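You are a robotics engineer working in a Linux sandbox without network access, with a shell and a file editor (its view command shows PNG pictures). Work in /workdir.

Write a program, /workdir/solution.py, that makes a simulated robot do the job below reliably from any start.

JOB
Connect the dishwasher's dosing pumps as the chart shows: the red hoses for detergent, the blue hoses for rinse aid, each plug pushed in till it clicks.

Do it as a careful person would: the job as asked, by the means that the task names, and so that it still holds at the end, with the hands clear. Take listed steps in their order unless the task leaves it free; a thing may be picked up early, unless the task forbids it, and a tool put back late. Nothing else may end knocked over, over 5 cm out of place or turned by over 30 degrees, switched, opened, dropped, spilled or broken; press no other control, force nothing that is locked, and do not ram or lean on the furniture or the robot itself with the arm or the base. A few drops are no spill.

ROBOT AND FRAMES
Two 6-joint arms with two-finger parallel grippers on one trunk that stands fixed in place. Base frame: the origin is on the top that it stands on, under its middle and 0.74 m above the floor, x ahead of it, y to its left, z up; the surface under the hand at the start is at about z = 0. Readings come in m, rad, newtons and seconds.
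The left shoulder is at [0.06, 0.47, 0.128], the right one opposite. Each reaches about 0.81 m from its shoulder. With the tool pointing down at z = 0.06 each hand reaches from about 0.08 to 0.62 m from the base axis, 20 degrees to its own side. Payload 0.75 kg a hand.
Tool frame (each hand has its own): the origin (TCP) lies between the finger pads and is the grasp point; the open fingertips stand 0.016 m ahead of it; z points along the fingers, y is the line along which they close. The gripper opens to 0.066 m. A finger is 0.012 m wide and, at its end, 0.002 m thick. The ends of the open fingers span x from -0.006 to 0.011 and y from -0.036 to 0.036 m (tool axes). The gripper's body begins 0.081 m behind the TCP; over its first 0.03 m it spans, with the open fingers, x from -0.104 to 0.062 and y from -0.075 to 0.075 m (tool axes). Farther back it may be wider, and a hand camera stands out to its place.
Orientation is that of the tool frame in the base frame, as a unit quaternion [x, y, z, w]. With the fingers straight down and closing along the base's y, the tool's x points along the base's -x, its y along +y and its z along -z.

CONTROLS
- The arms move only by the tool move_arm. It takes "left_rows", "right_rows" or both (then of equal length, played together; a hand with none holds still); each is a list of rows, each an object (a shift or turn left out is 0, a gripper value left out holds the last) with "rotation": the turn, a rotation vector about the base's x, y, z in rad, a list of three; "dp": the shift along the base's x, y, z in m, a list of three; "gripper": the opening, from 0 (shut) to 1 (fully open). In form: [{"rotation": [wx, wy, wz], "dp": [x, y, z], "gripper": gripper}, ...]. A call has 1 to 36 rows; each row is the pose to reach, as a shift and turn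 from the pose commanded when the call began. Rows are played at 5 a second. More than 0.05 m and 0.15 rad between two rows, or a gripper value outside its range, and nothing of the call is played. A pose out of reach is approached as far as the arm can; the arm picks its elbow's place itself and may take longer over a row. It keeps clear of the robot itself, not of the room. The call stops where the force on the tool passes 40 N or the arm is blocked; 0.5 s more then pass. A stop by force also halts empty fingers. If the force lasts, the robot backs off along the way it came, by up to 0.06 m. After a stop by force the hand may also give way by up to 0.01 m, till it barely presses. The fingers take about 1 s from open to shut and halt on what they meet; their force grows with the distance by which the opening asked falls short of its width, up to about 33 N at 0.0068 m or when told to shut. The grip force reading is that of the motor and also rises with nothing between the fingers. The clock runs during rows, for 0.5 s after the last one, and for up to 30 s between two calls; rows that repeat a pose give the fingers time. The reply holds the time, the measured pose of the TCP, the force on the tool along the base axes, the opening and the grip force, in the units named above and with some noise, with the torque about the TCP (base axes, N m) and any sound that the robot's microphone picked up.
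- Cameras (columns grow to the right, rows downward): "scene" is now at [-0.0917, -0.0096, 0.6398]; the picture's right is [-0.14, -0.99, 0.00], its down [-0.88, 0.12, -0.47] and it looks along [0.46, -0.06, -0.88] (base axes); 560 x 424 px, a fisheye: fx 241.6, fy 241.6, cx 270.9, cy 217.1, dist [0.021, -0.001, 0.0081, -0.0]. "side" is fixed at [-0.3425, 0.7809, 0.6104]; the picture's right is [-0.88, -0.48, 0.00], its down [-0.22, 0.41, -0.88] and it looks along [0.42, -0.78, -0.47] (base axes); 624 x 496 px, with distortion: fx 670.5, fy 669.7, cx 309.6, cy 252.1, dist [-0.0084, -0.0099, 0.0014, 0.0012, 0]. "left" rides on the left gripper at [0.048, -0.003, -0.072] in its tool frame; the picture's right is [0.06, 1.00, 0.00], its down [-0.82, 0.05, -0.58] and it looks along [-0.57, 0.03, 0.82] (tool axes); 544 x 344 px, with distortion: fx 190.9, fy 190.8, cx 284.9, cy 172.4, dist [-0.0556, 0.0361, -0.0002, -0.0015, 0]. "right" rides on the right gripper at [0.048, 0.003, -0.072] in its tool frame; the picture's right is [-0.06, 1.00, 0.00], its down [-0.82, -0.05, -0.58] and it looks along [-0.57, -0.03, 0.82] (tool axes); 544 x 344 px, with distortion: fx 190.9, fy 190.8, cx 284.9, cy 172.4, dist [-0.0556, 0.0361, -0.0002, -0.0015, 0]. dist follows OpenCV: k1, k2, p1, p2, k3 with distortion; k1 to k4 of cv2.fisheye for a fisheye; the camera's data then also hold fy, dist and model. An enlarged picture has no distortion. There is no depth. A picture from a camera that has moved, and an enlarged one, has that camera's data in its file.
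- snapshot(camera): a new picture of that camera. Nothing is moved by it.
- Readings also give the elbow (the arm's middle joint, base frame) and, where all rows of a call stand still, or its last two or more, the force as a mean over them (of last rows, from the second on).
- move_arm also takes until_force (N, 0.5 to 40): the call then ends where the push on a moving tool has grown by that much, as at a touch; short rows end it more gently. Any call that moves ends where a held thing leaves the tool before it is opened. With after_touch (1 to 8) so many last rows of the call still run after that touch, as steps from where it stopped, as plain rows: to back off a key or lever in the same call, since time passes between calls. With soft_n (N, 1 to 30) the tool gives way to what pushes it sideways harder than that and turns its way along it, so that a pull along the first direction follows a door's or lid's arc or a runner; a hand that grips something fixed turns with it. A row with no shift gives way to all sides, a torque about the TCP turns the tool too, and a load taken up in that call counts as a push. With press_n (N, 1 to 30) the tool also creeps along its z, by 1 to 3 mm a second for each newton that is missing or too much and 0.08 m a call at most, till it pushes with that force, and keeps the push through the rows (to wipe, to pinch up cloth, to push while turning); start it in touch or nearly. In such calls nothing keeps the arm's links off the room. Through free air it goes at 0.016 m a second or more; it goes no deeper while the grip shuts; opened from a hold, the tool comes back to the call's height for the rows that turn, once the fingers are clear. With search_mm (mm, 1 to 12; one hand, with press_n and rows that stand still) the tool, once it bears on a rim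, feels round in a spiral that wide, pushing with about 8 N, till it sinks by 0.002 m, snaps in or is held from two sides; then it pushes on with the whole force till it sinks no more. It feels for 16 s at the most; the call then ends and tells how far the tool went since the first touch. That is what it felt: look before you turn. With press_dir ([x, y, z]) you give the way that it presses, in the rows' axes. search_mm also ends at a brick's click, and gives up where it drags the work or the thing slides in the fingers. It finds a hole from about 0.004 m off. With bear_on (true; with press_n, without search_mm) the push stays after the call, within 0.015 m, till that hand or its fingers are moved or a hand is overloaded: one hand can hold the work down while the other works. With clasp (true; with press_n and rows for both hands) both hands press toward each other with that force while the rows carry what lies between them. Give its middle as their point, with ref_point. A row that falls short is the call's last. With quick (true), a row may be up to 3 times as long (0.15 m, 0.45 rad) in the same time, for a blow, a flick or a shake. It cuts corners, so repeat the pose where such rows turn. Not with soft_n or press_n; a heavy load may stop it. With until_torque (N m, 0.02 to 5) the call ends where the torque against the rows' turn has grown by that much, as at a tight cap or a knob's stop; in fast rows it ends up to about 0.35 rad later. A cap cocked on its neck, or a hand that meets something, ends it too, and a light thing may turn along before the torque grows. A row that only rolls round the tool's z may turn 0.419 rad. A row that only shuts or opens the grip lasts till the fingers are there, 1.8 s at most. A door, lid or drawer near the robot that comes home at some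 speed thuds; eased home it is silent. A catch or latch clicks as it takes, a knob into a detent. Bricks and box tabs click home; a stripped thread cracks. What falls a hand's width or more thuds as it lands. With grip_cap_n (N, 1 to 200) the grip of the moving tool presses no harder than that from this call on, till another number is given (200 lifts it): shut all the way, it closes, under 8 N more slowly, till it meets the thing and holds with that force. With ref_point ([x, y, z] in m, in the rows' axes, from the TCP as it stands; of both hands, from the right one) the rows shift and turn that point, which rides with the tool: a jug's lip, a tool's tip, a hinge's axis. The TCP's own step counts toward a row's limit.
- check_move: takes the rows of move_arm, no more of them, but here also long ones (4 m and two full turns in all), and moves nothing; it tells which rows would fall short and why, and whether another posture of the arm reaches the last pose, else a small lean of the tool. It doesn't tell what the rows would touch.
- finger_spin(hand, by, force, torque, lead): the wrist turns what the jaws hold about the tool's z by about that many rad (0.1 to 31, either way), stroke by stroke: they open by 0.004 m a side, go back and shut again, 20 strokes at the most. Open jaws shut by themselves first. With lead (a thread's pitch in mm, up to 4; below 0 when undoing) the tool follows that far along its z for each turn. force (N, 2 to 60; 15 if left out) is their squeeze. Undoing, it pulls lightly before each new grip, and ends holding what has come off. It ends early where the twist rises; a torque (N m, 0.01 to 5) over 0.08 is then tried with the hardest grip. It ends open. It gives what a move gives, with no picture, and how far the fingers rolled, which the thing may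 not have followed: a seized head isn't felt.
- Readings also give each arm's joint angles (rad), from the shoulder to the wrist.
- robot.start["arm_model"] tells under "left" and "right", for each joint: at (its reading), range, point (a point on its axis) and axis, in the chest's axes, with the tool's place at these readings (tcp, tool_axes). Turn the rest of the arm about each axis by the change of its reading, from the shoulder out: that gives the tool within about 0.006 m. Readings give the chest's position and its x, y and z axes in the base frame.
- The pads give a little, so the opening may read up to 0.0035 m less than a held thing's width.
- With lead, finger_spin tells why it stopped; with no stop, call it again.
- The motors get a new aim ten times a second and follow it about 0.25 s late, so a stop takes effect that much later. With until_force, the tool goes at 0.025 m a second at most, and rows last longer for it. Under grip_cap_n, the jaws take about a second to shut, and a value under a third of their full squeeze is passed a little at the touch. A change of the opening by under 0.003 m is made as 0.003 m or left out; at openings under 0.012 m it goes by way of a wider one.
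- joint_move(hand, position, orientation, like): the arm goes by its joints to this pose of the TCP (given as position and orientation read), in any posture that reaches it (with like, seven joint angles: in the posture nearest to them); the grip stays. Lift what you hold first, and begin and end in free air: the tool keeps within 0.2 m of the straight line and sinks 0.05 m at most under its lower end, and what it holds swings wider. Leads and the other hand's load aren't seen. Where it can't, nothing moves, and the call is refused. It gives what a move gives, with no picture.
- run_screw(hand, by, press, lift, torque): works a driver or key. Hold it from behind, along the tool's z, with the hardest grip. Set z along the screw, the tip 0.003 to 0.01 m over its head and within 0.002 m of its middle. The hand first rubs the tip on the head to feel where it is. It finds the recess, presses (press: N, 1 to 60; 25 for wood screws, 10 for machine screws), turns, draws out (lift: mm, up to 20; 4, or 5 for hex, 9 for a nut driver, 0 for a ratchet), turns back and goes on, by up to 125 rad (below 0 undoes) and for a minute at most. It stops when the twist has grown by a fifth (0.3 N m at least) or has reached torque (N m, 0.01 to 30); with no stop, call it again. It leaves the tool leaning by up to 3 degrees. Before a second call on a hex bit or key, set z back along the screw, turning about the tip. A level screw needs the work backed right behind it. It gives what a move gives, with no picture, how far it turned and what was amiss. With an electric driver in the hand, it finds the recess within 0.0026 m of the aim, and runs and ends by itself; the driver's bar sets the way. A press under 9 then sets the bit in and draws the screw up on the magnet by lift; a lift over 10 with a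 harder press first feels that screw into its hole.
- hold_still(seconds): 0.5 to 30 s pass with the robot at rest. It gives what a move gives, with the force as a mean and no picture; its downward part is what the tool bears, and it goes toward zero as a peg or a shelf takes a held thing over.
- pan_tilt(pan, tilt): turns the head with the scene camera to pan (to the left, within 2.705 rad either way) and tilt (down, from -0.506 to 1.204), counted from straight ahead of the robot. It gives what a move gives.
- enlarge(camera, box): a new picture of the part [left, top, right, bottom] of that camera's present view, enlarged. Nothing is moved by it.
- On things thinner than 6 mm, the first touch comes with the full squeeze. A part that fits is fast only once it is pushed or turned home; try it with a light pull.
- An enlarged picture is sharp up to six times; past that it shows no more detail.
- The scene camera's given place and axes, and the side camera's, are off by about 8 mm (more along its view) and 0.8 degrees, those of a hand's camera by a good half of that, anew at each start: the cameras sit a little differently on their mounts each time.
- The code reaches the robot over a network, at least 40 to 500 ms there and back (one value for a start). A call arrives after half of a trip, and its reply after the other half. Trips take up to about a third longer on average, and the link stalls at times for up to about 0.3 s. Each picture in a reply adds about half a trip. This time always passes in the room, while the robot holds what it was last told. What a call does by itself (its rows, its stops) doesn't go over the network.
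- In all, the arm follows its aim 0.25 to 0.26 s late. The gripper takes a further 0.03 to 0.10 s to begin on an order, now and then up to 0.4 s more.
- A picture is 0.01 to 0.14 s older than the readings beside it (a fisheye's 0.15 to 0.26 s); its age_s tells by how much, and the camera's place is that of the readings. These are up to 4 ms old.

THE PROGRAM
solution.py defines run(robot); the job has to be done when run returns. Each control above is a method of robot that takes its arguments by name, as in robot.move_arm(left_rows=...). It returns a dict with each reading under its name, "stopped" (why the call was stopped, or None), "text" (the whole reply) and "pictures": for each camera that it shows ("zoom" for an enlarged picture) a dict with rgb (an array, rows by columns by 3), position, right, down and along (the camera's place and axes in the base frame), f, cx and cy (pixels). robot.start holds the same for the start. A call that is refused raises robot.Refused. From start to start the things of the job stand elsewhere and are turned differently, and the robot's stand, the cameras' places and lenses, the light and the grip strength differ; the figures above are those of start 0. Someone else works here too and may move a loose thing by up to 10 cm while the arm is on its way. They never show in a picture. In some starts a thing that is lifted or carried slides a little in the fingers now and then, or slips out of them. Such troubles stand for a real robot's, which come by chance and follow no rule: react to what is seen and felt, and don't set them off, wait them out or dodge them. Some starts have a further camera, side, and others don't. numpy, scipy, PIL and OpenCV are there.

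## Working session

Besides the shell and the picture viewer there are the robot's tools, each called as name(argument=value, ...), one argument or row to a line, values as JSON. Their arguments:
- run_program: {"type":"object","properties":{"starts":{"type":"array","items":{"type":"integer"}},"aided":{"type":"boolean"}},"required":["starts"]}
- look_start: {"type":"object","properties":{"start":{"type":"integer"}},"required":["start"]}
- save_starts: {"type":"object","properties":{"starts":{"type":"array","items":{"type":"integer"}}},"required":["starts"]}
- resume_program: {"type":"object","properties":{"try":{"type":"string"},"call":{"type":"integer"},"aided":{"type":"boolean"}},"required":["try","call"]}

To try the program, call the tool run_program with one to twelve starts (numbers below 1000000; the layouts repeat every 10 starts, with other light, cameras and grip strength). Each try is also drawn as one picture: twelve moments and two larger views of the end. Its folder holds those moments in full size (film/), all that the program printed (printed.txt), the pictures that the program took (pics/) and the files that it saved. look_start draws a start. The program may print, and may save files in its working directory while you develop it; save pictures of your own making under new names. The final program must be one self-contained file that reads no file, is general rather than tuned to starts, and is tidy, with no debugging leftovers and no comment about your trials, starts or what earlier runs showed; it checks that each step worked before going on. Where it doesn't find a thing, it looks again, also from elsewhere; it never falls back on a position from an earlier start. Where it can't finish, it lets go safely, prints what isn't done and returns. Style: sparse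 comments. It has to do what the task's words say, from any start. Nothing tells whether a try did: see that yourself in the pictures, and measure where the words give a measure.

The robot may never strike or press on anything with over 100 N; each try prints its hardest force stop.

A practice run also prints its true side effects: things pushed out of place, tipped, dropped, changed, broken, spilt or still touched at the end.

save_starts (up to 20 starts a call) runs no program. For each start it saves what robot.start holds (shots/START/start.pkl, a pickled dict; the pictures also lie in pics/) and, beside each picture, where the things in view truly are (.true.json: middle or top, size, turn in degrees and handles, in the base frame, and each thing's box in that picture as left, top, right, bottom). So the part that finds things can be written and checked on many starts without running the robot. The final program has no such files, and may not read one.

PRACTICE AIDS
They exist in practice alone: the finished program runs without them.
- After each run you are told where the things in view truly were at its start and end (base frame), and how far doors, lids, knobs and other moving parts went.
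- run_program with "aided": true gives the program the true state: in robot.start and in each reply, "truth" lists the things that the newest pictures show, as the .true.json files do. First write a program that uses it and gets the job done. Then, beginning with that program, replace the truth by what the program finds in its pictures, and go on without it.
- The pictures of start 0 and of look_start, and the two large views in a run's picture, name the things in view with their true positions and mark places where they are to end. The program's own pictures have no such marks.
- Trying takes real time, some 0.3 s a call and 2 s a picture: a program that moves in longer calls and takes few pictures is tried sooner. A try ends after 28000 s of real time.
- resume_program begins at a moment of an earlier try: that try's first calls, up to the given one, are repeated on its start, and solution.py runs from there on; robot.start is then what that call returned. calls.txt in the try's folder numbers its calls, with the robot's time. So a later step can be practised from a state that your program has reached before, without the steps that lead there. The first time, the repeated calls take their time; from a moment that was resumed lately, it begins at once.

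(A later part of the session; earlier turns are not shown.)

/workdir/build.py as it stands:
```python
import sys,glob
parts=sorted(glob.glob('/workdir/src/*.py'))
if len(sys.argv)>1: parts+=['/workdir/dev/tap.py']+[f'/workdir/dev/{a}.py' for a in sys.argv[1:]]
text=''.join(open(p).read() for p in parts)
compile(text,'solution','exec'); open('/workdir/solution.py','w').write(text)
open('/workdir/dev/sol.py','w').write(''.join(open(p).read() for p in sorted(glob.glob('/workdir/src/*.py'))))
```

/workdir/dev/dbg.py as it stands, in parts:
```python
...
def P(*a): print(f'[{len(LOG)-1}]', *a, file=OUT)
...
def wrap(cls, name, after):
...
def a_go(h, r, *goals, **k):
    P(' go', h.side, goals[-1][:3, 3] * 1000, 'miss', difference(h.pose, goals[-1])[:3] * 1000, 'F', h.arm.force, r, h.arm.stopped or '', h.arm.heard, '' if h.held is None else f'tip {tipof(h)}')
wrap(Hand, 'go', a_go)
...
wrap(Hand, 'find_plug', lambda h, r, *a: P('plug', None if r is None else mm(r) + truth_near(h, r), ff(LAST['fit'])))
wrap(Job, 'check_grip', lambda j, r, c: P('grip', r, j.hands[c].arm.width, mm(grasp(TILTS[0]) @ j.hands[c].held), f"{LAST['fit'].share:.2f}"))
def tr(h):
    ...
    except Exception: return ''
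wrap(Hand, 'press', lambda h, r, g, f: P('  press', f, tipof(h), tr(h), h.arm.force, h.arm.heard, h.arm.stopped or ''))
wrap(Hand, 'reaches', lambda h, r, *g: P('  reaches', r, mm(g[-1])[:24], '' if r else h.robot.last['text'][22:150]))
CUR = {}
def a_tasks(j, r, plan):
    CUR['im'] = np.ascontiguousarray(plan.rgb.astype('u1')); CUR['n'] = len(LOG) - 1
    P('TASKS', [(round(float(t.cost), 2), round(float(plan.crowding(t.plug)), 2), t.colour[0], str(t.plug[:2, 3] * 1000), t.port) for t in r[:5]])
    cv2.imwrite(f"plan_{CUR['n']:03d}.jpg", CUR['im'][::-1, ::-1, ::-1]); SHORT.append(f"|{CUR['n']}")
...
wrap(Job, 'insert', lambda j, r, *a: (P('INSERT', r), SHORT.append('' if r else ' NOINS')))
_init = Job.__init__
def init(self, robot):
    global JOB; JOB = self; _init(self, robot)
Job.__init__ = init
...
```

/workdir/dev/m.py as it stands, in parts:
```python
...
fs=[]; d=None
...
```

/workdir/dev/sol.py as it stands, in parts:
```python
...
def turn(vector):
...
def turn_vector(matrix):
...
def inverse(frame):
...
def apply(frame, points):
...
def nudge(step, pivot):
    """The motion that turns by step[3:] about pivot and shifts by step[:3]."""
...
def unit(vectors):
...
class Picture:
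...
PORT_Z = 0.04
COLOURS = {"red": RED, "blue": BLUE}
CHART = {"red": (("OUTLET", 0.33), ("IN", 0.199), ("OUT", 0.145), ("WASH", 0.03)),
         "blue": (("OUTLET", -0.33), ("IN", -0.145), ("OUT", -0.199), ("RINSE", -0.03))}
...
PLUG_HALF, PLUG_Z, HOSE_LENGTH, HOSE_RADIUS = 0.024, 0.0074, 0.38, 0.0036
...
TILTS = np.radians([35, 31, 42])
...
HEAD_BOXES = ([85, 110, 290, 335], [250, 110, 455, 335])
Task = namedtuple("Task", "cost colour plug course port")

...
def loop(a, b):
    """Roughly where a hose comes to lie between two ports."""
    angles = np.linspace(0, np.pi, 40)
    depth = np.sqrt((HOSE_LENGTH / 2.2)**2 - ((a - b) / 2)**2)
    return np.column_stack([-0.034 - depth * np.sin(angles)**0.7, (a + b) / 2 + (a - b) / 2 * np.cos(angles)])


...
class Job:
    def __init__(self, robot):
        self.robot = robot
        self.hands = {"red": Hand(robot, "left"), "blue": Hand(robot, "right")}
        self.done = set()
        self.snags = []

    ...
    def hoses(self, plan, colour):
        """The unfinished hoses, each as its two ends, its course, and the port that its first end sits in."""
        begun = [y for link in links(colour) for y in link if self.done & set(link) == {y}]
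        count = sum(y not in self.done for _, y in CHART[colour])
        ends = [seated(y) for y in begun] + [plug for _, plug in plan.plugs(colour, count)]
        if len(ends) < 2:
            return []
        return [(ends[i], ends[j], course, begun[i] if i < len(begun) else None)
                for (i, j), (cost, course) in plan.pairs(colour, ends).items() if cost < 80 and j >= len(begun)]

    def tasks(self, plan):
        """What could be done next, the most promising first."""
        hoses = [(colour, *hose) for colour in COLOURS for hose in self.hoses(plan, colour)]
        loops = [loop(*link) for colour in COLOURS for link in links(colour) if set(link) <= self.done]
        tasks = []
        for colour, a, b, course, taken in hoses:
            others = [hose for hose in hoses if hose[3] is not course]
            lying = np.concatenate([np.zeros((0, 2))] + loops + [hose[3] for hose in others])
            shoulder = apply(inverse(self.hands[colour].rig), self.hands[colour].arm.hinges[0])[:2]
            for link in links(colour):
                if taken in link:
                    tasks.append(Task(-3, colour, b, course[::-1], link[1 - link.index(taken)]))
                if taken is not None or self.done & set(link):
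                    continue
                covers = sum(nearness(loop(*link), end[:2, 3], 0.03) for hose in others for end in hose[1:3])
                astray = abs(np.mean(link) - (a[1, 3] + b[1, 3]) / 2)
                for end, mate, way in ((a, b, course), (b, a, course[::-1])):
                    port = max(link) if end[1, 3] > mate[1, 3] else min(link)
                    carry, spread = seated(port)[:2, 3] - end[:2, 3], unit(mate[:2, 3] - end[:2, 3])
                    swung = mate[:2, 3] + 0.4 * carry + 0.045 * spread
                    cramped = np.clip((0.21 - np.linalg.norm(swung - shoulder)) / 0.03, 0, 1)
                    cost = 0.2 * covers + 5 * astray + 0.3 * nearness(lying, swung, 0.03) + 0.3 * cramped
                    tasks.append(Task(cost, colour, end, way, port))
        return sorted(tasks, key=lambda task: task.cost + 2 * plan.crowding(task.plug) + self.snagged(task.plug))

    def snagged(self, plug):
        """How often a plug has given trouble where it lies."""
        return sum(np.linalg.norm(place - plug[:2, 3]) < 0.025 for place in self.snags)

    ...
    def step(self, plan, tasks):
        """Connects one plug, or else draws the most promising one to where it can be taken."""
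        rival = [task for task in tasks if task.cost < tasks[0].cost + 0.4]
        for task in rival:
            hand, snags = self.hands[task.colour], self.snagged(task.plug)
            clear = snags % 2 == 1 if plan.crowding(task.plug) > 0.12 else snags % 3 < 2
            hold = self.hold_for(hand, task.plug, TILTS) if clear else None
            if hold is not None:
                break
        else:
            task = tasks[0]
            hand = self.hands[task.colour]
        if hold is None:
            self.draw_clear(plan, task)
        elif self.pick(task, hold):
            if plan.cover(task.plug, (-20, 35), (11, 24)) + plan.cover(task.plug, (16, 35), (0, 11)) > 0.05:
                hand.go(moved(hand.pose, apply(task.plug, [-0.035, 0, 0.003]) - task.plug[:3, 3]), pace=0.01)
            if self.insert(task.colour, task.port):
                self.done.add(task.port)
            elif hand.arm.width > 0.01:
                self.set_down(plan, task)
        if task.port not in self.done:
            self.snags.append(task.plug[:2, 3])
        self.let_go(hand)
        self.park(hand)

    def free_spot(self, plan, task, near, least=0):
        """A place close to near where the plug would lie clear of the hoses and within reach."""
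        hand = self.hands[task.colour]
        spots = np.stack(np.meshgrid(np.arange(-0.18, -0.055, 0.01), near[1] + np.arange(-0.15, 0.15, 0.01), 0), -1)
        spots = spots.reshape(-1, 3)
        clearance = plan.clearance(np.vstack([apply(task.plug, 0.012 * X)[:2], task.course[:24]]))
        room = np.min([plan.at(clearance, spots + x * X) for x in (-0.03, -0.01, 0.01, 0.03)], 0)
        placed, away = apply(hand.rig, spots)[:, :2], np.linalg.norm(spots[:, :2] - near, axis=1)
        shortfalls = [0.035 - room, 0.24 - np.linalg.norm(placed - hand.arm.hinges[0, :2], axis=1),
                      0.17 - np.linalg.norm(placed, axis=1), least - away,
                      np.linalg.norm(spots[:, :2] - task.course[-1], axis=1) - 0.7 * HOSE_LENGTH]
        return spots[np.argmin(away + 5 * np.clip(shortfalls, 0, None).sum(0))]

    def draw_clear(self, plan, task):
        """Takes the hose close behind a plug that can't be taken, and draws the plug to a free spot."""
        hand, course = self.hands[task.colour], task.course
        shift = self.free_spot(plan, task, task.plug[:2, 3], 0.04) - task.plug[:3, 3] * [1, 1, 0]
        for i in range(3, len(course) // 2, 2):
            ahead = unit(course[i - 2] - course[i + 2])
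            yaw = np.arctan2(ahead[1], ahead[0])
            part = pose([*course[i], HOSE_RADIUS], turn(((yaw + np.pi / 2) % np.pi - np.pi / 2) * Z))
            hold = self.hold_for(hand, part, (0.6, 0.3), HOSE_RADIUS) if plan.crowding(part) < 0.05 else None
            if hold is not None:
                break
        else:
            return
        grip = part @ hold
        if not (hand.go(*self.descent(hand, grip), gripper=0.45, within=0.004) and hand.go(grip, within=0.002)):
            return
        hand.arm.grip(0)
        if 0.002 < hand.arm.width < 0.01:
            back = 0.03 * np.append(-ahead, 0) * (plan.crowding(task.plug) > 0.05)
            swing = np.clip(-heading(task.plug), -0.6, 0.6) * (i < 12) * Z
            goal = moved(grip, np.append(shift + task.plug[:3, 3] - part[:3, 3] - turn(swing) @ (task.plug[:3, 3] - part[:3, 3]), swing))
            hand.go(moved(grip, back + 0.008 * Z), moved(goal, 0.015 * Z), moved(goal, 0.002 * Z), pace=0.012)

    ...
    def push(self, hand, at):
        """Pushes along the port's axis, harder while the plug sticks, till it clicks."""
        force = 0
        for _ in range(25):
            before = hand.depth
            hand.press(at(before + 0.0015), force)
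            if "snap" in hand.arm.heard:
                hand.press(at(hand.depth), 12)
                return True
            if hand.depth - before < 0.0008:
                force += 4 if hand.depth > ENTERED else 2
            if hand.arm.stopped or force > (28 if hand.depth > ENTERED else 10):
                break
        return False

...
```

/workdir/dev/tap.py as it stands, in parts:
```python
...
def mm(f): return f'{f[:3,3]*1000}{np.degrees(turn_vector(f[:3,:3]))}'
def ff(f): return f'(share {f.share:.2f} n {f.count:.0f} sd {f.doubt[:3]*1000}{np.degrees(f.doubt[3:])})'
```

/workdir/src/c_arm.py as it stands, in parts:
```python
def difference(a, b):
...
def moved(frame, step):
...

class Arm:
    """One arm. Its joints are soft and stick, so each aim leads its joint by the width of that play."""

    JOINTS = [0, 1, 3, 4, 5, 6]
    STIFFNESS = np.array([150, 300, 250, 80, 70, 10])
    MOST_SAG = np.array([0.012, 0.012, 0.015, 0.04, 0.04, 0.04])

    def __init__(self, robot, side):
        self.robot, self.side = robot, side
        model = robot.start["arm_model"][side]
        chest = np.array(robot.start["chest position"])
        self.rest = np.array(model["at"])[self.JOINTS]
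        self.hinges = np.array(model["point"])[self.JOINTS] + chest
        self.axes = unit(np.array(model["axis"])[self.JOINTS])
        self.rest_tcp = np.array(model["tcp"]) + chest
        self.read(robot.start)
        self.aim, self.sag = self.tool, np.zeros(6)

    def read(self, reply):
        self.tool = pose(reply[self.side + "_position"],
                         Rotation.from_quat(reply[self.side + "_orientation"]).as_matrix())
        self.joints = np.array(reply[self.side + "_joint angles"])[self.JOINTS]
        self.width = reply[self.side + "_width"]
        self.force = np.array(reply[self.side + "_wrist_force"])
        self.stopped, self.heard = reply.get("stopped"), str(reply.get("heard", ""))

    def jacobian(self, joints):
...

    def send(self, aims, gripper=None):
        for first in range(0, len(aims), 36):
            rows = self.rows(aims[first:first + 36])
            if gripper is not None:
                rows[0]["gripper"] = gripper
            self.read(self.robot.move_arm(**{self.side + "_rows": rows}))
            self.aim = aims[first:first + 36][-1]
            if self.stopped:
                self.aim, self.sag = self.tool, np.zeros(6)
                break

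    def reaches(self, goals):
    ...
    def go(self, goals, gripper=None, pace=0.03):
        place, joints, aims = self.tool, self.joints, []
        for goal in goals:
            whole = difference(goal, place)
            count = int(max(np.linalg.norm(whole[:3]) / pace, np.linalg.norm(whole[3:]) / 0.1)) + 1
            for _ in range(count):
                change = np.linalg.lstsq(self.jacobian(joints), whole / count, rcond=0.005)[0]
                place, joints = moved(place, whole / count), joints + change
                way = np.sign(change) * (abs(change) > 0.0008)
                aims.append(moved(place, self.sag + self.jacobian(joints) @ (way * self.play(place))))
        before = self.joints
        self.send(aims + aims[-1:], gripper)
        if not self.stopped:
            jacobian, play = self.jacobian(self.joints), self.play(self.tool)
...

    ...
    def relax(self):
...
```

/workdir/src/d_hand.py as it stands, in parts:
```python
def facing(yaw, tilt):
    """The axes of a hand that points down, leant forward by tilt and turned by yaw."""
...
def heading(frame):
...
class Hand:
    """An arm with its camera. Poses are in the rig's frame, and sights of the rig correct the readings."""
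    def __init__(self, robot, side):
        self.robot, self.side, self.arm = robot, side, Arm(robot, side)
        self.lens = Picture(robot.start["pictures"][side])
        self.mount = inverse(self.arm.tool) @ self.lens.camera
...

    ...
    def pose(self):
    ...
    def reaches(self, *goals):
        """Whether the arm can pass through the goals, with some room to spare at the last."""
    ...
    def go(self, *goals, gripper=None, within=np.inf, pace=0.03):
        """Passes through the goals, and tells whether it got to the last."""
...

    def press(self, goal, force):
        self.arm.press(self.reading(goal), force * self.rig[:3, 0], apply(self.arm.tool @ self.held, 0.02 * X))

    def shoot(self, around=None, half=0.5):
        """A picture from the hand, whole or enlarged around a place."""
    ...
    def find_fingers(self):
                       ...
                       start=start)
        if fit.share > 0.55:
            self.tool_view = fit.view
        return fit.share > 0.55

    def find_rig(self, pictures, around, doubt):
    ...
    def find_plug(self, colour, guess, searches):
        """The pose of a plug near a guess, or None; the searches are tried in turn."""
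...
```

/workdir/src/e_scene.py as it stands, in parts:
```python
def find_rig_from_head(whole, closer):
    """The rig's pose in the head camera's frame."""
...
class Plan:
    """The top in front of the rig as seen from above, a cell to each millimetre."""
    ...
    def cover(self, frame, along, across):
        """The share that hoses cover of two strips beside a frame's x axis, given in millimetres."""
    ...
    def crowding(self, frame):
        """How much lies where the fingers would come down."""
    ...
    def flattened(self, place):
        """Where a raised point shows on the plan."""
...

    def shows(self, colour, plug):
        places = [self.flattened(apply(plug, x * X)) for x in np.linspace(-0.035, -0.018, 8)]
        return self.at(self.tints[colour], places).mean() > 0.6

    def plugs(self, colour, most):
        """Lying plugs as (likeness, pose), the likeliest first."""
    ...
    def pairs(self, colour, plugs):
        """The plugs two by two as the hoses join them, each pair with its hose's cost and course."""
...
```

```bash
cd /workdir && python3 - <<'E'
def sub(p,a,b):
    s=open(p).read(); assert s.count(a)==1,(p,a,s.count(a)); open(p,'w').write(s.replace(a,b))
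sub('src/c_arm.py','''        self.stopped, self.heard = reply.get("stopped"), str(reply.get("heard", ""))
''','''        self.stopped = reply.get("stopped")
        self.clicked |= "snap" in str(reply.get("heard", ""))
''')
sub('src/c_arm.py','''        self.read(robot.start)
''','''        self.clicked = False
        self.read(robot.start)
''')
sub('src/c_arm.py','''    def send(self, aims, gripper=None):
        for first in range(0, len(aims), 36):
            rows = self.rows(aims[first:first + 36])
            if gripper is not None:
                rows[0]["gripper"] = gripper
            self.read(self.robot.move_arm(**{self.side + "_rows": rows}))
            self.aim = aims[first:first + 36][-1]
            if self.stopped:
''','''    def send(self, aims, gripper=None):
        aims = [aim for a, b in zip([self.aim] + aims, aims) for aim in between(a, b, 0.048, 0.145)]
        for first in range(0, len(aims), 36):
            rows = self.rows(aims[first:first + 36])
            if gripper is not None:
                rows[0]["gripper"] = gripper
            reply = self.robot.move_arm(**{self.side + "_rows": rows})
            self.read(reply)
            self.aim = moved(self.tool, self.sag) if "out of reach" in reply["text"] else aims[first:first + 36][-1]
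            if self.stopped:
''')
sub('src/c_arm.py','''class Arm:''','''def between(a, b, shift, angle):
    """Even steps from a to b, none longer than shift and angle."""
    whole = difference(b, a)
    count = int(max(np.linalg.norm(whole[:3]) / shift, np.linalg.norm(whole[3:]) / angle)) + 1
    return [moved(a, whole * (i + 1) / count) for i in range(count)]


class Arm:''')
sub('src/c_arm.py','''            whole = difference(goal, place)
            count = int(max(np.linalg.norm(whole[:3]) / pace, np.linalg.norm(whole[3:]) / 0.1)) + 1
            for _ in range(count):
                change = np.linalg.lstsq(self.jacobian(joints), whole / count, rcond=0.005)[0]
                place, joints = moved(place, whole / count), joints + change
''','''            for step in between(place, goal, pace, 0.1):
                change = np.linalg.lstsq(self.jacobian(joints), difference(step, place), rcond=0.005)[0]
                place, joints = step, joints + change
''')
sub('src/d_hand.py','''    def press(self, goal, force):''','''    def land(self, goal, within):
        """Comes down to a goal, or to just over the top if the fingers meet that first."""
        sag, idle = self.arm.sag, max(self.arm.force[2], 7)
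        for _ in range(4):
            if not self.go(goal):
                return False
            if self.arm.force[2] > idle + 5:
                self.arm.sag, goal = sag, moved(goal, (self.pose[2, 3] + 0.0008 - goal[2, 3]) * Z)
            elif np.linalg.norm(difference(goal, self.pose)[:3]) < within:
                break
        return np.linalg.norm(difference(goal, self.pose)[:3]) < within + 0.003

    def press(self, goal, force):''')
sub('src/d_hand.py','''        if fit.share > 0.55:
            self.tool_view = fit.view
        return fit.share > 0.55
''','''        if fit.share > 0.7:
            self.tool_view = fit.view
        return fit.share > 0.7
''')
sub('src/e_scene.py','''    def shows(self, colour, plug):
        places = [self.flattened(apply(plug, x * X)) for x in np.linspace(-0.035, -0.018, 8)]
        return self.at(self.tints[colour], places).mean() > 0.6

''','')
s=open('src/f_job.py').read()
open('dev/f_job_old.py','w').write(s)
E
cat > src/f_job.py <<'E'


GAP = 0.38
ENTERED, LATCHED, SEATED = 0.004, 0.0125, 0.014
SIGHT_BIAS = 0.0009 * Z
HEAD_BOXES = ([85, 110, 290, 335], [250, 110, 455, 335])
SIDES = {"red": 1, "blue": -1}
Task = namedtuple("Task", "cost colour plug course port")

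# Ways to hold, as tilt, roll and twist: the skewed ones reach nearer to the shoulder.
PLUG_HOLDS = np.radians([(35, 0, 0), (31, 0, 0), (42, 0, 0), (33, 10, 0), (33, 10, 12), (33, 15, 20), (40, 10, 12)])
HOSE_HOLDS = np.radians([(35, 0, 0), (17, 0, 0), (0, 0, 0), (25, 10, 15)])
FINGERTIP = np.array([0.0087, 0, 0.0154])
HAND_CORNERS = np.array([[-0.104, 0, -0.081], [-0.03, 0.075, -0.081], [-0.03, -0.075, -0.081], [0.07, 0.04, -0.081],
                         [0.07, -0.04, -0.081], [0.05, 0, -0.2], [0, 0.02, 0.01], [0, -0.02, 0.01]])

# Where to seek a plug, as (limit, spacing) on its six axes.
SEEK_LYING = ([(0.016, 0.002), (0.016, 0.002), 0, 0, 0, (0.15, 0.05)],
              [(0.016, 0.002), (0.016, 0.002), 0, (0.26, 0.26), (0.24, 0.08), (0.3, 0.06)])
SEEK_HELD = ([0] * 6, [(0.004, 0.001), (0.001, 0.001), (0.002, 0.001), 0, (0.08, 0.04), 0],
             [(0.012, 0.0015), (0.001, 0.001), (0.005, 0.001), (0.2, 0.2), (0.3, 0.06), 0])
SEEK_IN_PORT = ([(0.009, 0.0015), (0.002, 0.001), (0.002, 0.002), (0.39, 0.13), (0.1, 0.1), 0],)


def grasp(tilt, roll, twist, below):
    """The hand's pose in the frame of what it takes, its lower fingertip so far below the middle."""
    axes = turn(twist * Z) @ turn(roll * X) @ facing(0, tilt)
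    return pose(np.array([-0.008, 0, 0.012 * abs(roll) - below]) - axes @ FINGERTIP, axes)


def clears_rig(tool):
    x, y, z = apply(tool, HAND_CORNERS).T
    return not ((x > 0.002) & (abs(y) < 0.39) & (z < 0.152)).any()


def seated(y, depth=SEATED):
    return pose([depth - PLUG_HALF, y, PORT_Z])


def links(colour):
    ports = [y for _, y in CHART[colour]]
    return ports[:2], ports[2:]


def loop(a, b):
    """Roughly where a hose comes to lie between two ports."""
    angles = np.linspace(0, np.pi, 40)
    depth = np.sqrt((HOSE_LENGTH / 2.2)**2 - ((a - b) / 2)**2)
    return np.column_stack([-0.034 - depth * np.sin(angles)**0.7, (a + b) / 2 + (a - b) / 2 * np.cos(angles)])


def nearness(places, place, width):
    return np.exp(-((np.reshape(places, (-1, 2)) - place)**2).sum(1).min(initial=1) / width**2)


class Job:
    def __init__(self, robot):
        self.robot = robot
        self.hands = {"red": Hand(robot, "left"), "blue": Hand(robot, "right")}
        self.done = set()
        self.snags = []

    def park(self, hand):
        home = pose([0.2, hand.arm.hinges[0, 1], 0.3], facing(0, 0.3))
        for _ in range(3):
            over = moved(hand.pose, max(0, 0.14 - hand.pose[2, 3]) * np.array([-0.2, 0, 1]))
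            if hand.go(over, inverse(hand.rig) @ home):
                break

    def head_pictures(self):
        return [Picture(self.robot.enlarge(camera="scene", box=box)["pictures"]["zoom"]) for box in HEAD_BOXES]

    def find_rig(self):
        for pan, tilt in ((0, 1.15), (0.1, 1.08), (-0.1, 1.2)):
            self.robot.pan_tilt(pan=pan, tilt=tilt)
            whole = Picture(self.robot.snapshot(camera="scene")["pictures"]["scene"])
            fit = find_rig_from_head(whole, self.head_pictures())
            if fit.share > 0.4:
                self.head_view, rig, along = fit.view, whole.camera @ fit.view, whole.camera[:3, 2]
                for hand in self.hands.values():
                    hand.rig = pose(rig[:3, 3] - along * rig[2, 3] / along[2], turn(heading(rig) * Z))
                return True
        return False

    def line_up(self, colour):
        """Sets a hand's readings right by sights of its own fingers and of its pump."""
        hand, pump = self.hands[colour], np.array([0, np.mean([y for _, y in CHART[colour][1:3]]), 0.065])

        def fingers(aside):
            over = pose([-0.15, pump[1] + aside, 0.2], facing(0, -0.2))
            return hand.go(over, moved(over, -0.11 * Z), gripper=1) and hand.find_fingers()

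        def sight(back, aside, doubt):
            hand.go(pose([-back, pump[1] + aside, 0.03 + 0.8 * back], facing(0, 0.6)), within=0.008)
            return hand.find_rig([hand.shoot(), hand.shoot(pump, 0.6)], pump, doubt)

        found = (any(fingers(aside) for aside in (0, 0.04, -0.04, 0.08))
                 and any(sight(0.11, aside, 0.02) and sight(0.06, 0, 0.003) for aside in (0, 0.02, -0.02)))
        self.park(hand)
        return found

    def plan_from_hand(self, colour):
        hand = self.hands[colour]
        hand.go(pose([-0.18, SIDES[colour] * 0.15, 0.28], facing(0, 0)), gripper=1, within=0.005)
        plan = Plan([hand.shoot(), hand.shoot(np.array([-0.1, SIDES[colour] * 0.2, 0]), 0.7)], hand.view)
        self.park(hand)
        return plan

    def hoses(self, plan, colour):
        """The unfinished hoses, each as its two ends, its course, and the port that its first end sits in."""
        begun = [y for link in links(colour) for y in link if self.done & set(link) == {y}]
        count = sum(y not in self.done for _, y in CHART[colour])
        ends = [seated(y) for y in begun] + [plug for _, plug in plan.plugs(colour, count)]
        if len(ends) < 2:
            return []
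        return [(ends[i], ends[j], course, begun[i] if i < len(begun) else None)
                for (i, j), (cost, course) in plan.pairs(colour, ends).items() if cost < 80 and j >= len(begun)]

    def tasks(self, plan, colours):
        """What could be done next, the most promising first."""
        hoses = [(colour, *hose) for colour in colours for hose in self.hoses(plan, colour)]
        loops = [loop(*link) for colour in COLOURS for link in links(colour) if set(link) <= self.done]
        tasks = []
        for colour, a, b, course, taken in hoses:
            others = [hose for hose in hoses if hose[3] is not course]
            lying = np.concatenate([np.zeros((0, 2))] + loops + [hose[3] for hose in others])
            shoulder = apply(inverse(self.hands[colour].rig), self.hands[colour].arm.hinges[0])[:2]
            for link in links(colour):
                if taken in link:
                    tasks.append(Task(-3, colour, b, course[::-1], link[1 - link.index(taken)]))
                if taken is not None or self.done & set(link):
                    continue
                covers = sum(nearness(loop(*link), end[:2, 3], 0.03) for hose in others for end in hose[1:3])
                astray = abs(np.mean(link) - (a[1, 3] + b[1, 3]) / 2)
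                for end, mate, way in ((a, b, course), (b, a, course[::-1])):
                    port = max(link) if end[1, 3] > mate[1, 3] else min(link)
                    carry, spread = seated(port)[:2, 3] - end[:2, 3], unit(mate[:2, 3] - end[:2, 3])
                    swung = mate[:2, 3] + 0.4 * carry + 0.045 * spread
                    cramped = np.clip((0.21 - np.linalg.norm(swung - shoulder)) / 0.03, 0, 1)
                    cost = 0.2 * covers + 5 * astray + 0.3 * nearness(lying, swung, 0.03) + 0.3 * cramped
                    tasks.append(Task(cost, colour, end, way, port))
        return sorted(tasks, key=lambda task: task.cost + 2 * plan.crowding(task.plug) + self.snagged(task.plug))

    def snagged(self, plug):
        """How often a plug has given trouble where it lies."""
        return sum(np.linalg.norm(place - plug[:2, 3]) < 0.025 for place in self.snags)

    def hold_for(self, colour, thing, ways=PLUG_HOLDS, below=0.0058):
        hand = self.hands[colour]
        for tilt, roll, twist in ways * [1, SIDES[colour], SIDES[colour]]:
            hold = grasp(tilt, roll, twist, below)
            if clears_rig(thing @ hold) and hand.reaches(*self.descent(hand, thing @ hold), thing @ hold):
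                return hold
        return None

    def descent(self, hand, goal):
        over = moved(goal, (0.12 - goal[2, 3]) * Z)
        return moved(hand.pose, difference(over, hand.pose) / 2), over, moved(goal, 0.03 * Z)

    def step(self, plan, tasks):
        """Connects one plug, or else draws the most promising one to where it can be taken."""
        for task in (task for task in tasks if task.cost < tasks[0].cost + 0.4):
            snags = self.snagged(task.plug)
            clear = snags % 2 == 1 if plan.crowding(task.plug) > 0.12 else snags % 3 < 2
            hold = self.hold_for(task.colour, task.plug) if clear else None
            if hold is not None:
                break
        else:
            task = tasks[0]
        hand = self.hands[task.colour]
        if hold is None:
            self.draw_clear(plan, task)
        elif self.pick(task, hold):
            self.connect(plan, task)
        if task.port not in self.done:
            self.snags.append(task.plug[:2, 3])
        self.let_go(hand)
        self.park(hand)

    def connect(self, plan, task):
        hand = self.hands[task.colour]
        if plan.cover(task.plug, (-20, 35), (11, 24)) + plan.cover(task.plug, (16, 35), (0, 11)) > 0.05:
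            hand.go(moved(hand.pose, apply(task.plug, [-0.035, 0, 0.003]) - task.plug[:3, 3]), pace=0.01)
        if self.insert(task.colour, task.port):
            self.done.add(task.port)
        elif hand.arm.width > 0.01 and hand.depth < ENTERED:
            self.set_down(plan, task)
        else:
            self.let_go(hand)
            self.secure(task.colour, task.port)

    def free_spot(self, plan, task, near, least=0):
        """A place close to near where the plug would lie clear of the hoses and within reach."""
        hand = self.hands[task.colour]
        spots = np.stack(np.meshgrid(np.arange(-0.18, -0.055, 0.01), near[1] + np.arange(-0.15, 0.15, 0.01), 0), -1)
        spots = spots.reshape(-1, 3)
        clearance = plan.clearance(np.vstack([apply(task.plug, 0.012 * X)[:2], task.course[:24]]))
        room = np.min([plan.at(clearance, spots + x * X) for x in (-0.03, -0.01, 0.01, 0.03)], 0)
        placed, away = apply(hand.rig, spots)[:, :2], np.linalg.norm(spots[:, :2] - near, axis=1)
        shortfalls = [0.035 - room, 0.24 - np.linalg.norm(placed - hand.arm.hinges[0, :2], axis=1),
                      0.17 - np.linalg.norm(placed, axis=1), least - away,
                      np.linalg.norm(spots[:, :2] - task.course[-1], axis=1) - 0.7 * HOSE_LENGTH]
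        return spots[np.argmin(away + 5 * np.clip(shortfalls, 0, None).sum(0))]

    def draw_clear(self, plan, task):
        """Takes the hose close behind a plug that can't be taken, and draws the plug to a free spot."""
        hand, course, plug = self.hands[task.colour], task.course, task.plug[:3, 3] * [1, 1, 0]
        for i in range(3, len(course) // 2, 2):
            ahead = unit(course[i - 2] - course[i + 2])
            yaw = (np.arctan2(ahead[1], ahead[0]) + np.pi / 2) % np.pi - np.pi / 2
            part = pose([*course[i], 0], turn(yaw * Z))
            hold = self.hold_for(task.colour, part, HOSE_HOLDS, 0.002) if plan.crowding(part) < 0.05 else None
            if hold is not None:
                break
        else:
            return
        if not (hand.go(*self.descent(hand, part @ hold), gripper=0.45, within=0.004) and hand.land(part @ hold, 0.002)):
            return
        hand.arm.grip(0)
        if 0.002 < hand.arm.width < 0.01:
            grip, back = hand.pose, 0.03 * np.append(-ahead, 0) * (plan.crowding(task.plug) > 0.05)
            swing = np.clip(-heading(task.plug), -0.6, 0.6) * (i < 12) * Z
            goal = nudge(np.append(self.free_spot(plan, task, plug[:2], 0.04) - plug, swing), plug) @ grip
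            hand.go(moved(grip, back + 0.008 * Z), moved(goal, 0.015 * Z), moved(goal, 0.002 * Z), pace=0.012)

    def pick(self, task, hold):
        hand = self.hands[task.colour]
        if not hand.go(*self.descent(hand, task.plug @ hold), gripper=GAP + 0.2 * abs(hold[0, 1]), within=0.004):
            return False
        plug = hand.find_plug(task.colour, task.plug, SEEK_LYING)
        return plug is not None and self.close_on(task.colour, plug, hold)

    def close_on(self, colour, plug, hold):
        hand = self.hands[colour]
        if not hand.go(moved(plug @ hold, 0.006 * Z), within=0.002):
            return False
        plug = hand.find_plug(colour, plug, SEEK_LYING)
        if plug is None or not hand.land(plug @ hold, 0.0012):
            return False
        hand.arm.grip(0)
        held = inverse(hand.pose) @ plug
        axis = unit(held[:3, 0] * [1, 0, 1])
        hand.held = pose(held[:3, 3] * [1, 0, 1], np.column_stack([axis, Y, np.cross(axis, Y)]))
        return self.check_grip(colour)

    def check_grip(self, colour):
        """Measures how the plug sits in the fingers, and tells whether it can be pushed home so."""
        hand = self.hands[colour]
        plug = hand.find_plug(colour, hand.plug, SEEK_HELD) if 0.012 < hand.arm.width < 0.0165 else None
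        if plug is None:
            return False
        hand.held = inverse(hand.pose) @ plug
        return 0.48 < np.arcsin(hand.held[2, 0]) < 0.9 and apply(inverse(hand.held), FINGERTIP)[0] < -0.001

    def insert(self, colour, y):
        hand, port, aside = self.hands[colour], np.array([0, y, PORT_Z]), np.zeros(3)

        def at(depth):
            return moved(seated(y, depth), np.append(SIGHT_BIAS + aside, lean * X)) @ inverse(hand.held)

        def sight(doubt):
            return self.check_grip(colour) and hand.find_rig([hand.shoot(port + 0.018 * Z, 0.6)], port, doubt)

        start = hand.pose
        for lean in np.sign(y) * np.radians([0, 10, 20, 30, 40]):
            lifted = moved(start, [min(0, at(-0.024)[0, 3] - start[0, 3]), 0, 0.06])
            way = lifted, moved(at(-0.024), 0.03 * Z), at(-0.024)
            if hand.reaches(*way):
                break
        hand.go(*way, within=0.004, pace=0.02)
        if hand.arm.stopped or not sight(0.004):
            return False
        for attempt in range(8):
            aside = 0.0008 * (attempt > 1) * turn(2.4 * attempt * X) @ Z
            hand.go(at(-0.014), within=0.0015)
            if not sight(0.0015):
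                return False
            hand.go(at(-0.003), within=0.0007)
            if self.push(hand, at):
                return True
            if hand.depth > LATCHED:
                break
        return False

    def push(self, hand, at):
        """Pushes along the port's axis, harder while the plug sticks, till it clicks."""
        force, hand.arm.clicked = 0, False
        for _ in range(25):
            before = hand.depth
            hand.press(at(before + 0.0015), force)
            if hand.arm.clicked:
                hand.press(at(hand.depth), 12)
                break
            if hand.depth - before < 0.0008:
                force += 4 if hand.depth > ENTERED else 2
            if hand.arm.stopped or force > (28 if hand.depth > ENTERED else 10):
                break
        hand.arm.relax()
        return hand.arm.clicked

    def secure(self, colour, y):
        """Looks at a port from close by, and pushes home a plug that stands out of it."""
        hand, port = self.hands[colour], np.array([0, y, PORT_Z])
        hold = self.hold_for(colour, seated(y), PLUG_HOLDS[[0, 3, 5]] * [1, 1, 0], 0.005)
        for _ in range(0 if hold is None else 3):
            near = seated(y, 0.006) @ hold
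            hand.go(moved(near, 0.05 * Z - 0.01 * X), moved(near, 0.022 * Z - 0.01 * X), gripper=GAP, within=0.003)
            if not hand.find_rig([hand.shoot(port + 0.018 * Z, 0.6)], port, 0.004):
                continue
            plug = hand.find_plug(colour, seated(y, 0.008), SEEK_IN_PORT)
            self.done.discard(y)
            if plug is None:
                break
            if apply(plug, PLUG_HALF * X)[0] > LATCHED:
                self.done.add(y)
                break
            if self.close_on(colour, plug, hold):
                lean = turn_vector(hand.plug[:3, :3])[0] * X
                self.push(hand, lambda depth: moved(seated(y, depth), np.append(SIGHT_BIAS, lean)) @ inverse(hand.held))
            self.let_go(hand)

    def let_go(self, hand):
        if hand.arm.width < 0.9 * GAP * 0.066:
            hand.arm.grip(GAP)
            hand.go(moved(hand.pose, 0.01 * Z - 0.025 * hand.pose[:3, 2]), pace=0.015)
        hand.held = None

    def set_down(self, plan, task):
        hand = self.hands[task.colour]
        down = pose(self.free_spot(plan, task, hand.plug[:2, 3]) + (PLUG_Z + 0.002) * Z) @ inverse(hand.held)
        back = moved(hand.pose, min(0, -0.015 - hand.depth) * X)
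        if hand.go(back, moved(down, 0.04 * Z), moved(down, 0.008 * Z), pace=0.015):
            hand.land(down, 0.003)

    def inspect(self):
        for colour, hand in self.hands.items():
            for _, y in CHART[colour]:
                self.secure(colour, y)
                hand.go(moved(hand.pose, 0.03 * Z))
            self.park(hand)

    def missing(self):
        return [f"{colour} {name}" for colour in CHART for name, y in CHART[colour] if y not in self.done]

    def work(self):
        """Does the job, and gives what is left undone."""
        for hand in self.hands.values():
            self.park(hand)
        if not (self.find_rig() and all(self.line_up(colour) for colour in COLOURS)):
            return "nothing is connected, the pumps could not be made out"
        idle = 0
        for _ in range(40):
            plan = Plan(self.head_pictures(), self.head_view)
            tasks = self.tasks(plan, COLOURS)
            for colour in COLOURS:
                if not tasks and any(y not in self.done for _, y in CHART[colour]):
                    plan = self.plan_from_hand(colour)
                    tasks = self.tasks(plan, [colour])
            if tasks:
                self.step(plan, tasks)
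                continue
            self.inspect()
            idle += 1
            if not self.missing() or idle > 2:
                break
        if self.missing():
            return "no plug is home in " + ", ".join(self.missing())
        plan = Plan(self.head_pictures(), self.head_view)
        for colour in COLOURS:
            if set(plan.pairs(colour, [seated(y) for _, y in CHART[colour]])) != {(0, 1), (2, 3)}:
                return f"the {colour} hoses don't seem to run as the chart shows"
        return None


def run(robot):
    job = Job(robot)
    try:
        undone = job.work()
    except robot.Refused as refusal:
        undone = f"a call was refused ({refusal}); open ports: " + ", ".join(job.missing())
        for hand in job.hands.values():
            job.let_go(hand)
            job.park(hand)
    print("Not done: " + undone if undone else "All eight plugs are clicked in as the chart shows.")
E
python3 - <<'E'
def sub(p,a,b):
    s=open(p).read(); assert s.count(a)==1,(p,a,s.count(a)); open(p,'w').write(s.replace(a,b))
p='/workdir/dev/dbg.py'
sub(p,"h.arm.stopped or '', h.arm.heard, ''","h.arm.stopped or '', h.robot.last.get('heard', ''), ''")
sub(p,"h.arm.force, h.arm.heard, h.arm","h.arm.force, h.robot.last.get('heard', ''), h.arm")
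sub(p,"mm(grasp(TILTS[0]) @ j.hands[c].held)","apply(inverse(j.hands[c].held), FINGERTIP) * 1000, np.degrees(turn_vector((grasp(0.61, 0, 0, 0) @ j.hands[c].held)[:3, :3]))")
sub(p,"def a_tasks(j, r, plan):","def a_tasks(j, r, plan, colours):")
sub(p,"_init = Job.__init__","""wrap(Job, 'hold_for', lambda j, r, *a: (P('HOLD', None if r is None else np.degrees(turn_vector(r[:3, :3] @ facing(0, 0).T))), SHORT.append('~' if r is not None and abs(r[2, 1]) > 0.05 else '')))
wrap(Job, 'secure', lambda j, r, c, y: (P('SECURE', y, y in j.done), SHORT.append('.' if y in j.done else f' s{y}!')))
wrap(Job, 'plan_from_hand', lambda j, r, c: SHORT.append(' HANDPLAN'))
wrap(Job, 'find_rig', lambda j, r: P('HEADRIG', r, ff(LAST['fit'])))
_init = Job.__init__""")
sub(p,"self.robot = robot" if False else "    global JOB; JOB = self; _init(self, robot)","    global JOB; JOB = self; _init(self, robot)")
E
python3 build.py dbg
```

```text
(no output)
```

run_program(
  starts=[0,5,6,9],
  aided=true,
)

```text
start 0: the program ran to its end; ended at 507 s after 438 calls; force stops 0; side effects: none; picture: runs/023_start0/film.png
truly, at the start (base frame, m): red hose middle [0.1, 0.283, 0.004]; red hose plug middle [0.201, 0.345, 0.007], turned -76.0 degrees; red hose plug middle [0.219, 0.275, 0.007], turned -76.0 degrees; red hose middle [0.081, 0.16, 0.004]; red hose plug middle [0.199, 0.17, 0.007], turned -103.0 degrees; red hose plug middle [0.183, 0.1, 0.007], turned -103.0 degrees; blue hose middle [0.122, -0.278, 0.004]; blue hose plug middle [0.24, -0.293, 0.007], turned -115.0 degrees; blue hose plug middle [0.209, -0.359, 0.007], turned -115.0 degrees; blue hose middle [0.134, 0.043, 0.004]; blue hose plug middle [0.25, 0.07, 0.007], turned -94.0 degrees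; blue hose plug middle [0.244, -0.001, 0.007], turned -94.0 degrees
truly, at the end (base frame, m): red hose middle [0.18, 0.285, 0.022]; red hose plug middle [0.29, 0.35, 0.04], turned -90.0 degrees; red hose plug middle [0.29, 0.219, 0.04], turned -90.0 degrees; red hose middle [0.179, 0.107, 0.023]; red hose plug middle [0.29, 0.165, 0.04], turned -90.0 degrees; red hose plug middle [0.29, 0.05, 0.04], turned -90.0 degrees; blue hose middle [0.185, -0.216, 0.021]; blue hose plug middle [0.29, -0.125, 0.04], turned -90.0 degrees; blue hose plug middle [0.29, -0.31, 0.04], turned -92.0 degrees; blue hose middle [0.182, -0.094, 0.025]; blue hose plug middle [0.29, -0.01, 0.04], turned -90.0 degrees; blue hose plug middle [0.289, -0.179, 0.04], turned -91.0 degrees
All eight plugs are clicked in as the chart shows.
|28:~0.33+|71:0.199+|109:0.03+|152:0.145+|194:~-0.33m+|254:-0.145+|295:-0.199+|336:-0.03+|383:........

start 5: the program ran to its end; ended at 738 s after 645 calls; force stops 1, the hardest at 40 N; side effects: none; picture: runs/023_start5/film.png
truly, at the start (base frame, m): red hose middle [0.128, 0.206, 0.004]; red hose plug middle [0.225, 0.274, 0.007], turned -73.0 degrees; red hose plug middle [0.247, 0.205, 0.007], turned -73.0 degrees; red hose middle [0.143, 0.081, 0.004]; red hose plug middle [0.26, 0.105, 0.007], turned -96.0 degrees; red hose plug middle [0.252, 0.033, 0.007], turned -96.0 degrees; blue hose middle [0.053, -0.204, 0.006]; blue hose plug middle [0.158, -0.24, 0.01], turned 84.0 degrees; blue hose plug middle [0.143, -0.26, 0.01], turned 42.0 degrees; blue hose middle [0.141, -0.073, 0.004]; blue hose plug middle [0.249, -0.016, 0.007], turned -77.0 degrees; blue hose plug middle [0.254, -0.084, 0.007], turned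 -76.0 degrees
truly, at the end (base frame, m): red hose middle [0.18, 0.284, 0.022]; red hose plug middle [0.29, 0.35, 0.04], turned -89.0 degrees; red hose plug middle [0.29, 0.219, 0.04], turned -91.0 degrees; red hose middle [0.179, 0.108, 0.023]; red hose plug middle [0.29, 0.165, 0.04], turned -90.0 degrees; red hose plug middle [0.29, 0.05, 0.04], turned -90.0 degrees; blue hose middle [0.203, -0.212, 0.034]; blue hose plug middle [0.29, -0.126, 0.04], turned 92.0 degrees; blue hose plug middle [0.29, -0.309, 0.04], turned 87.0 degrees; blue hose middle [0.187, -0.119, 0.032]; blue hose plug middle [0.29, -0.01, 0.04], turned -89.0 degrees; blue hose plug middle [0.29, -0.179, 0.04], turned -90.0 degrees
All eight plugs are clicked in as the chart shows.
|28:0.199+|70:0.33jmjmmmjj NOINSj+.|303:0.03+|341:0.145+|383:-0.03+|424:-0.199+|470:draw-0.145|480:-0.145m+|539:draw-0.33|549:-0.33+|590:........

start 6: the program ran to its end; ended at 599 s after 413 calls; force stops 0; side effects: none; picture: runs/023_start6/film.png
truly, at the start (base frame, m): red hose middle [0.009, 0.241, 0.004]; red hose plug middle [0.081, 0.336, 0.007], turned -55.0 degrees; red hose plug middle [0.123, 0.277, 0.007], turned -54.0 degrees; red hose middle [0.044, 0.098, 0.004]; red hose plug middle [0.143, 0.164, 0.007], turned -74.0 degrees; red hose plug middle [0.163, 0.094, 0.007], turned -74.0 degrees; blue hose middle [0.04, -0.304, 0.004]; blue hose plug middle [0.156, -0.276, 0.007], turned -94.0 degrees; blue hose plug middle [0.151, -0.348, 0.007], turned -94.0 degrees; blue hose middle [0.062, -0.146, 0.004]; blue hose plug middle [0.134, -0.051, 0.007], turned -55.0 degrees; blue hose plug middle [0.175, -0.11, 0.007], turned -55.0 degrees
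truly, at the end (base frame, m): red hose middle [0.129, 0.284, 0.021]; red hose plug middle [0.239, 0.35, 0.04], turned -90.0 degrees; red hose plug middle [0.24, 0.219, 0.04], turned -90.0 degrees; red hose middle [0.129, 0.108, 0.022]; red hose plug middle [0.24, 0.165, 0.04], turned -90.0 degrees; red hose plug middle [0.24, 0.05, 0.04], turned -90.0 degrees; blue hose middle [0.134, -0.217, 0.024]; blue hose plug middle [0.24, -0.125, 0.04], turned -89.0 degrees; blue hose plug middle [0.24, -0.31, 0.04], turned -91.0 degrees; blue hose middle [0.133, -0.094, 0.021]; blue hose plug middle [0.24, -0.01, 0.04], turned -90.0 degrees; blue hose plug middle [0.24, -0.179, 0.04], turned -91.0 degrees
All eight plugs are clicked in as the chart shows.
|28:-0.03+|66:-0.199+|105:0.03+|149:0.145+|188:0.33+|227:0.199+|269:~-0.33+|313:-0.145+|359:........

start 9: the program ran to its end; ended at 618 s after 516 calls; force stops 0; side effects: none; picture: runs/023_start9/film.png
truly, at the start (base frame, m): red hose middle [-0.023, 0.198, 0.004]; red hose plug middle [0.067, 0.284, 0.007], turned -62.0 degrees; red hose plug middle [0.095, 0.202, 0.008], turned -66.0 degrees; red hose middle [0.117, 0.205, 0.004]; red hose plug middle [0.236, 0.208, 0.007], turned -106.0 degrees; red hose plug middle [0.216, 0.139, 0.007], turned -106.0 degrees; blue hose middle [0.075, -0.23, 0.004]; blue hose plug middle [0.187, -0.19, 0.007], turned -88.0 degrees; blue hose plug middle [0.189, -0.262, 0.007], turned -88.0 degrees; blue hose middle [0.135, -0.072, 0.004]; blue hose plug middle [0.236, -0.009, 0.007], turned -76.0 degrees; blue hose plug middle [0.254, -0.079, 0.007], turned -76.0 degrees
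truly, at the end (base frame, m): red hose middle [0.139, 0.281, 0.016]; red hose plug middle [0.29, 0.35, 0.04], turned -90.0 degrees; red hose plug middle [0.12, 0.107, 0.01], turned -173.0 degrees; red hose middle [0.179, 0.109, 0.021]; red hose plug middle [0.29, 0.165, 0.04], turned -90.0 degrees; red hose plug middle [0.29, 0.05, 0.04], turned -90.0 degrees; blue hose middle [0.185, -0.218, 0.021]; blue hose plug middle [0.29, -0.125, 0.04], turned -89.0 degrees; blue hose plug middle [0.29, -0.31, 0.04], turned -90.0 degrees; blue hose middle [0.183, -0.095, 0.025]; blue hose plug middle [0.29, -0.01, 0.04], turned -90.0 degrees; blue hose plug middle [0.29, -0.179, 0.04], turned -91.0 degrees
Not done: no plug is home in red OUTLET, red IN, blue OUTLET
|28:-0.145+|71:-0.33m+|130:-0.199+|173:-0.03+|216:0.03+|262:0.145+|303:0.33+|345: HANDPLAN|350:. s0.199!......|402: HANDPLAN|407:. s0.199!......|459: HANDPLAN|463: s0.33! s0.199!.. s-0.33!...
```

```bash
cd /workdir && python3 dev/m.py 3 023_start9 p; grep -E "plugs|trace|TASKS" runs/023_start9/dbg.txt | sed -n '/^\[303\]/,$p' | cut -c1-200 | head -20; grep -B3 "SECURE" runs/023_start9/dbg.txt | grep -E "plug|SECURE|rig" | sed -E 's/ sd .*//; s/ +/ /g' | cut -c1-190 | tail -26
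```

```text
[303] plugs red [(1.0, '[-229.  266.]', 36), (0.91, '[-172.   96.]', -6)]
[303] trace [4]
[303] plugs blue []
[303] TASKS [(0.44, 0.0, 'r', '[-229.  266.]', 0.33), (0.72, 0.17, 'r', '[-172.   96.]', 0.199)]
[345] plugs red [(0.79, '[-11. 348.]', 0)]
[345] trace [679]
[345] plugs blue []
[345] TASKS []
[350] plugs red [(0.78, '[-11. 154.]', 6)]
[350] trace [1634]
[350] TASKS []
[402] plugs red [(0.79, '[-11. 348.]', 0)]
[402] trace [679]
[402] plugs blue []
[402] TASKS []
[407] plugs red [(0.79, '[-11. 155.]', 0)]
[407] trace [1595]
[407] TASKS []
[459] plugs red [(0.79, '[-11. 348.]', 0)]
[459] trace [682]
[468] SECURE 0.33 False
[473] rig True [ 5.7 13.1 -2.2 -6.7 59.2 20.1] (share 0.74 n 77
[474] plug None (share 0.06 n 18
[474] SECURE 0.199 False
[478] rig True [ 6. 13. -2.4 -2.1 59.8 23.4] (share 0.71 n 75
[479] plug [ -9.3 145.1 39.5][0.3 0.1 0.4]truth [0.29, 0.165, 0.04] 0.0 91 (share 0.93 n 290
[479] SECURE 0.145 True
[486] rig False [ 6. 13. -2.4 -2.1 59.8 23.4] (share 0.38 n 70
[488] rig False [ 6. 13. -2.4 -2.1 59.8 23.4] (share 0.40 n 70
[488] SECURE 0.03 True
[493] go right [ -37.7 -330. 74.6] miss [ 0.3 -0.2 -0.7] F [ -5.4 -10.6 -0.3] True 
[494] rig True [ 11.2 10.1 5.9 -11.1 -40.7 41.6] (share 0.50 n 52
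[495] plug None (share 0.15 n 46
[495] SECURE -0.33 False
[500] go right [ -37.7 -145. 74.6] miss [ 0.6 0.4 -0.5] F [ 4. 10.8 -4.7] True 
[501] rig True [ 9.6 18.9 5.6 0.6 -40.7 32.7] (share 0.45 n 57
[502] plug [ -9.3 -145.6 39.9][-0.6 1.3 0.6]truth [0.29, -0.125, 0.04] 1.0 90 (share 0.83 n 284
[502] SECURE -0.145 True
[506] go right [ -37.7 -199. 74.6] miss [-0.3 0.3 -0.1] F [-0.7 2.6 6.6] True 
[507] rig True [ 9.5 19.2 5.8 2.1 -46.5 42. ] (share 0.57 n 64
[508] plug [ -10. -198.8 40.1][ 0.2 0.9 -0.4]truth [0.29, -0.179, 0.04] -1.0 90 (share 0.86 n 269
[508] SECURE -0.199 True
[512] go right [-37.7 -30. 74.6] miss [-0.5 -0.7 -0.1] F [ 0.3 -5.7 -8.1] True 
[513] rig True [ 9.4 17. 6. 7.9 -47.6 29.4] (share 0.47 n 90
[514] plug [ -9. -30.7 40.2][0.4 1.9 0.6]truth [0.29, -0.01, 0.04] 0.0 90 (share 0.83 n 259
[514] SECURE -0.03 True
```

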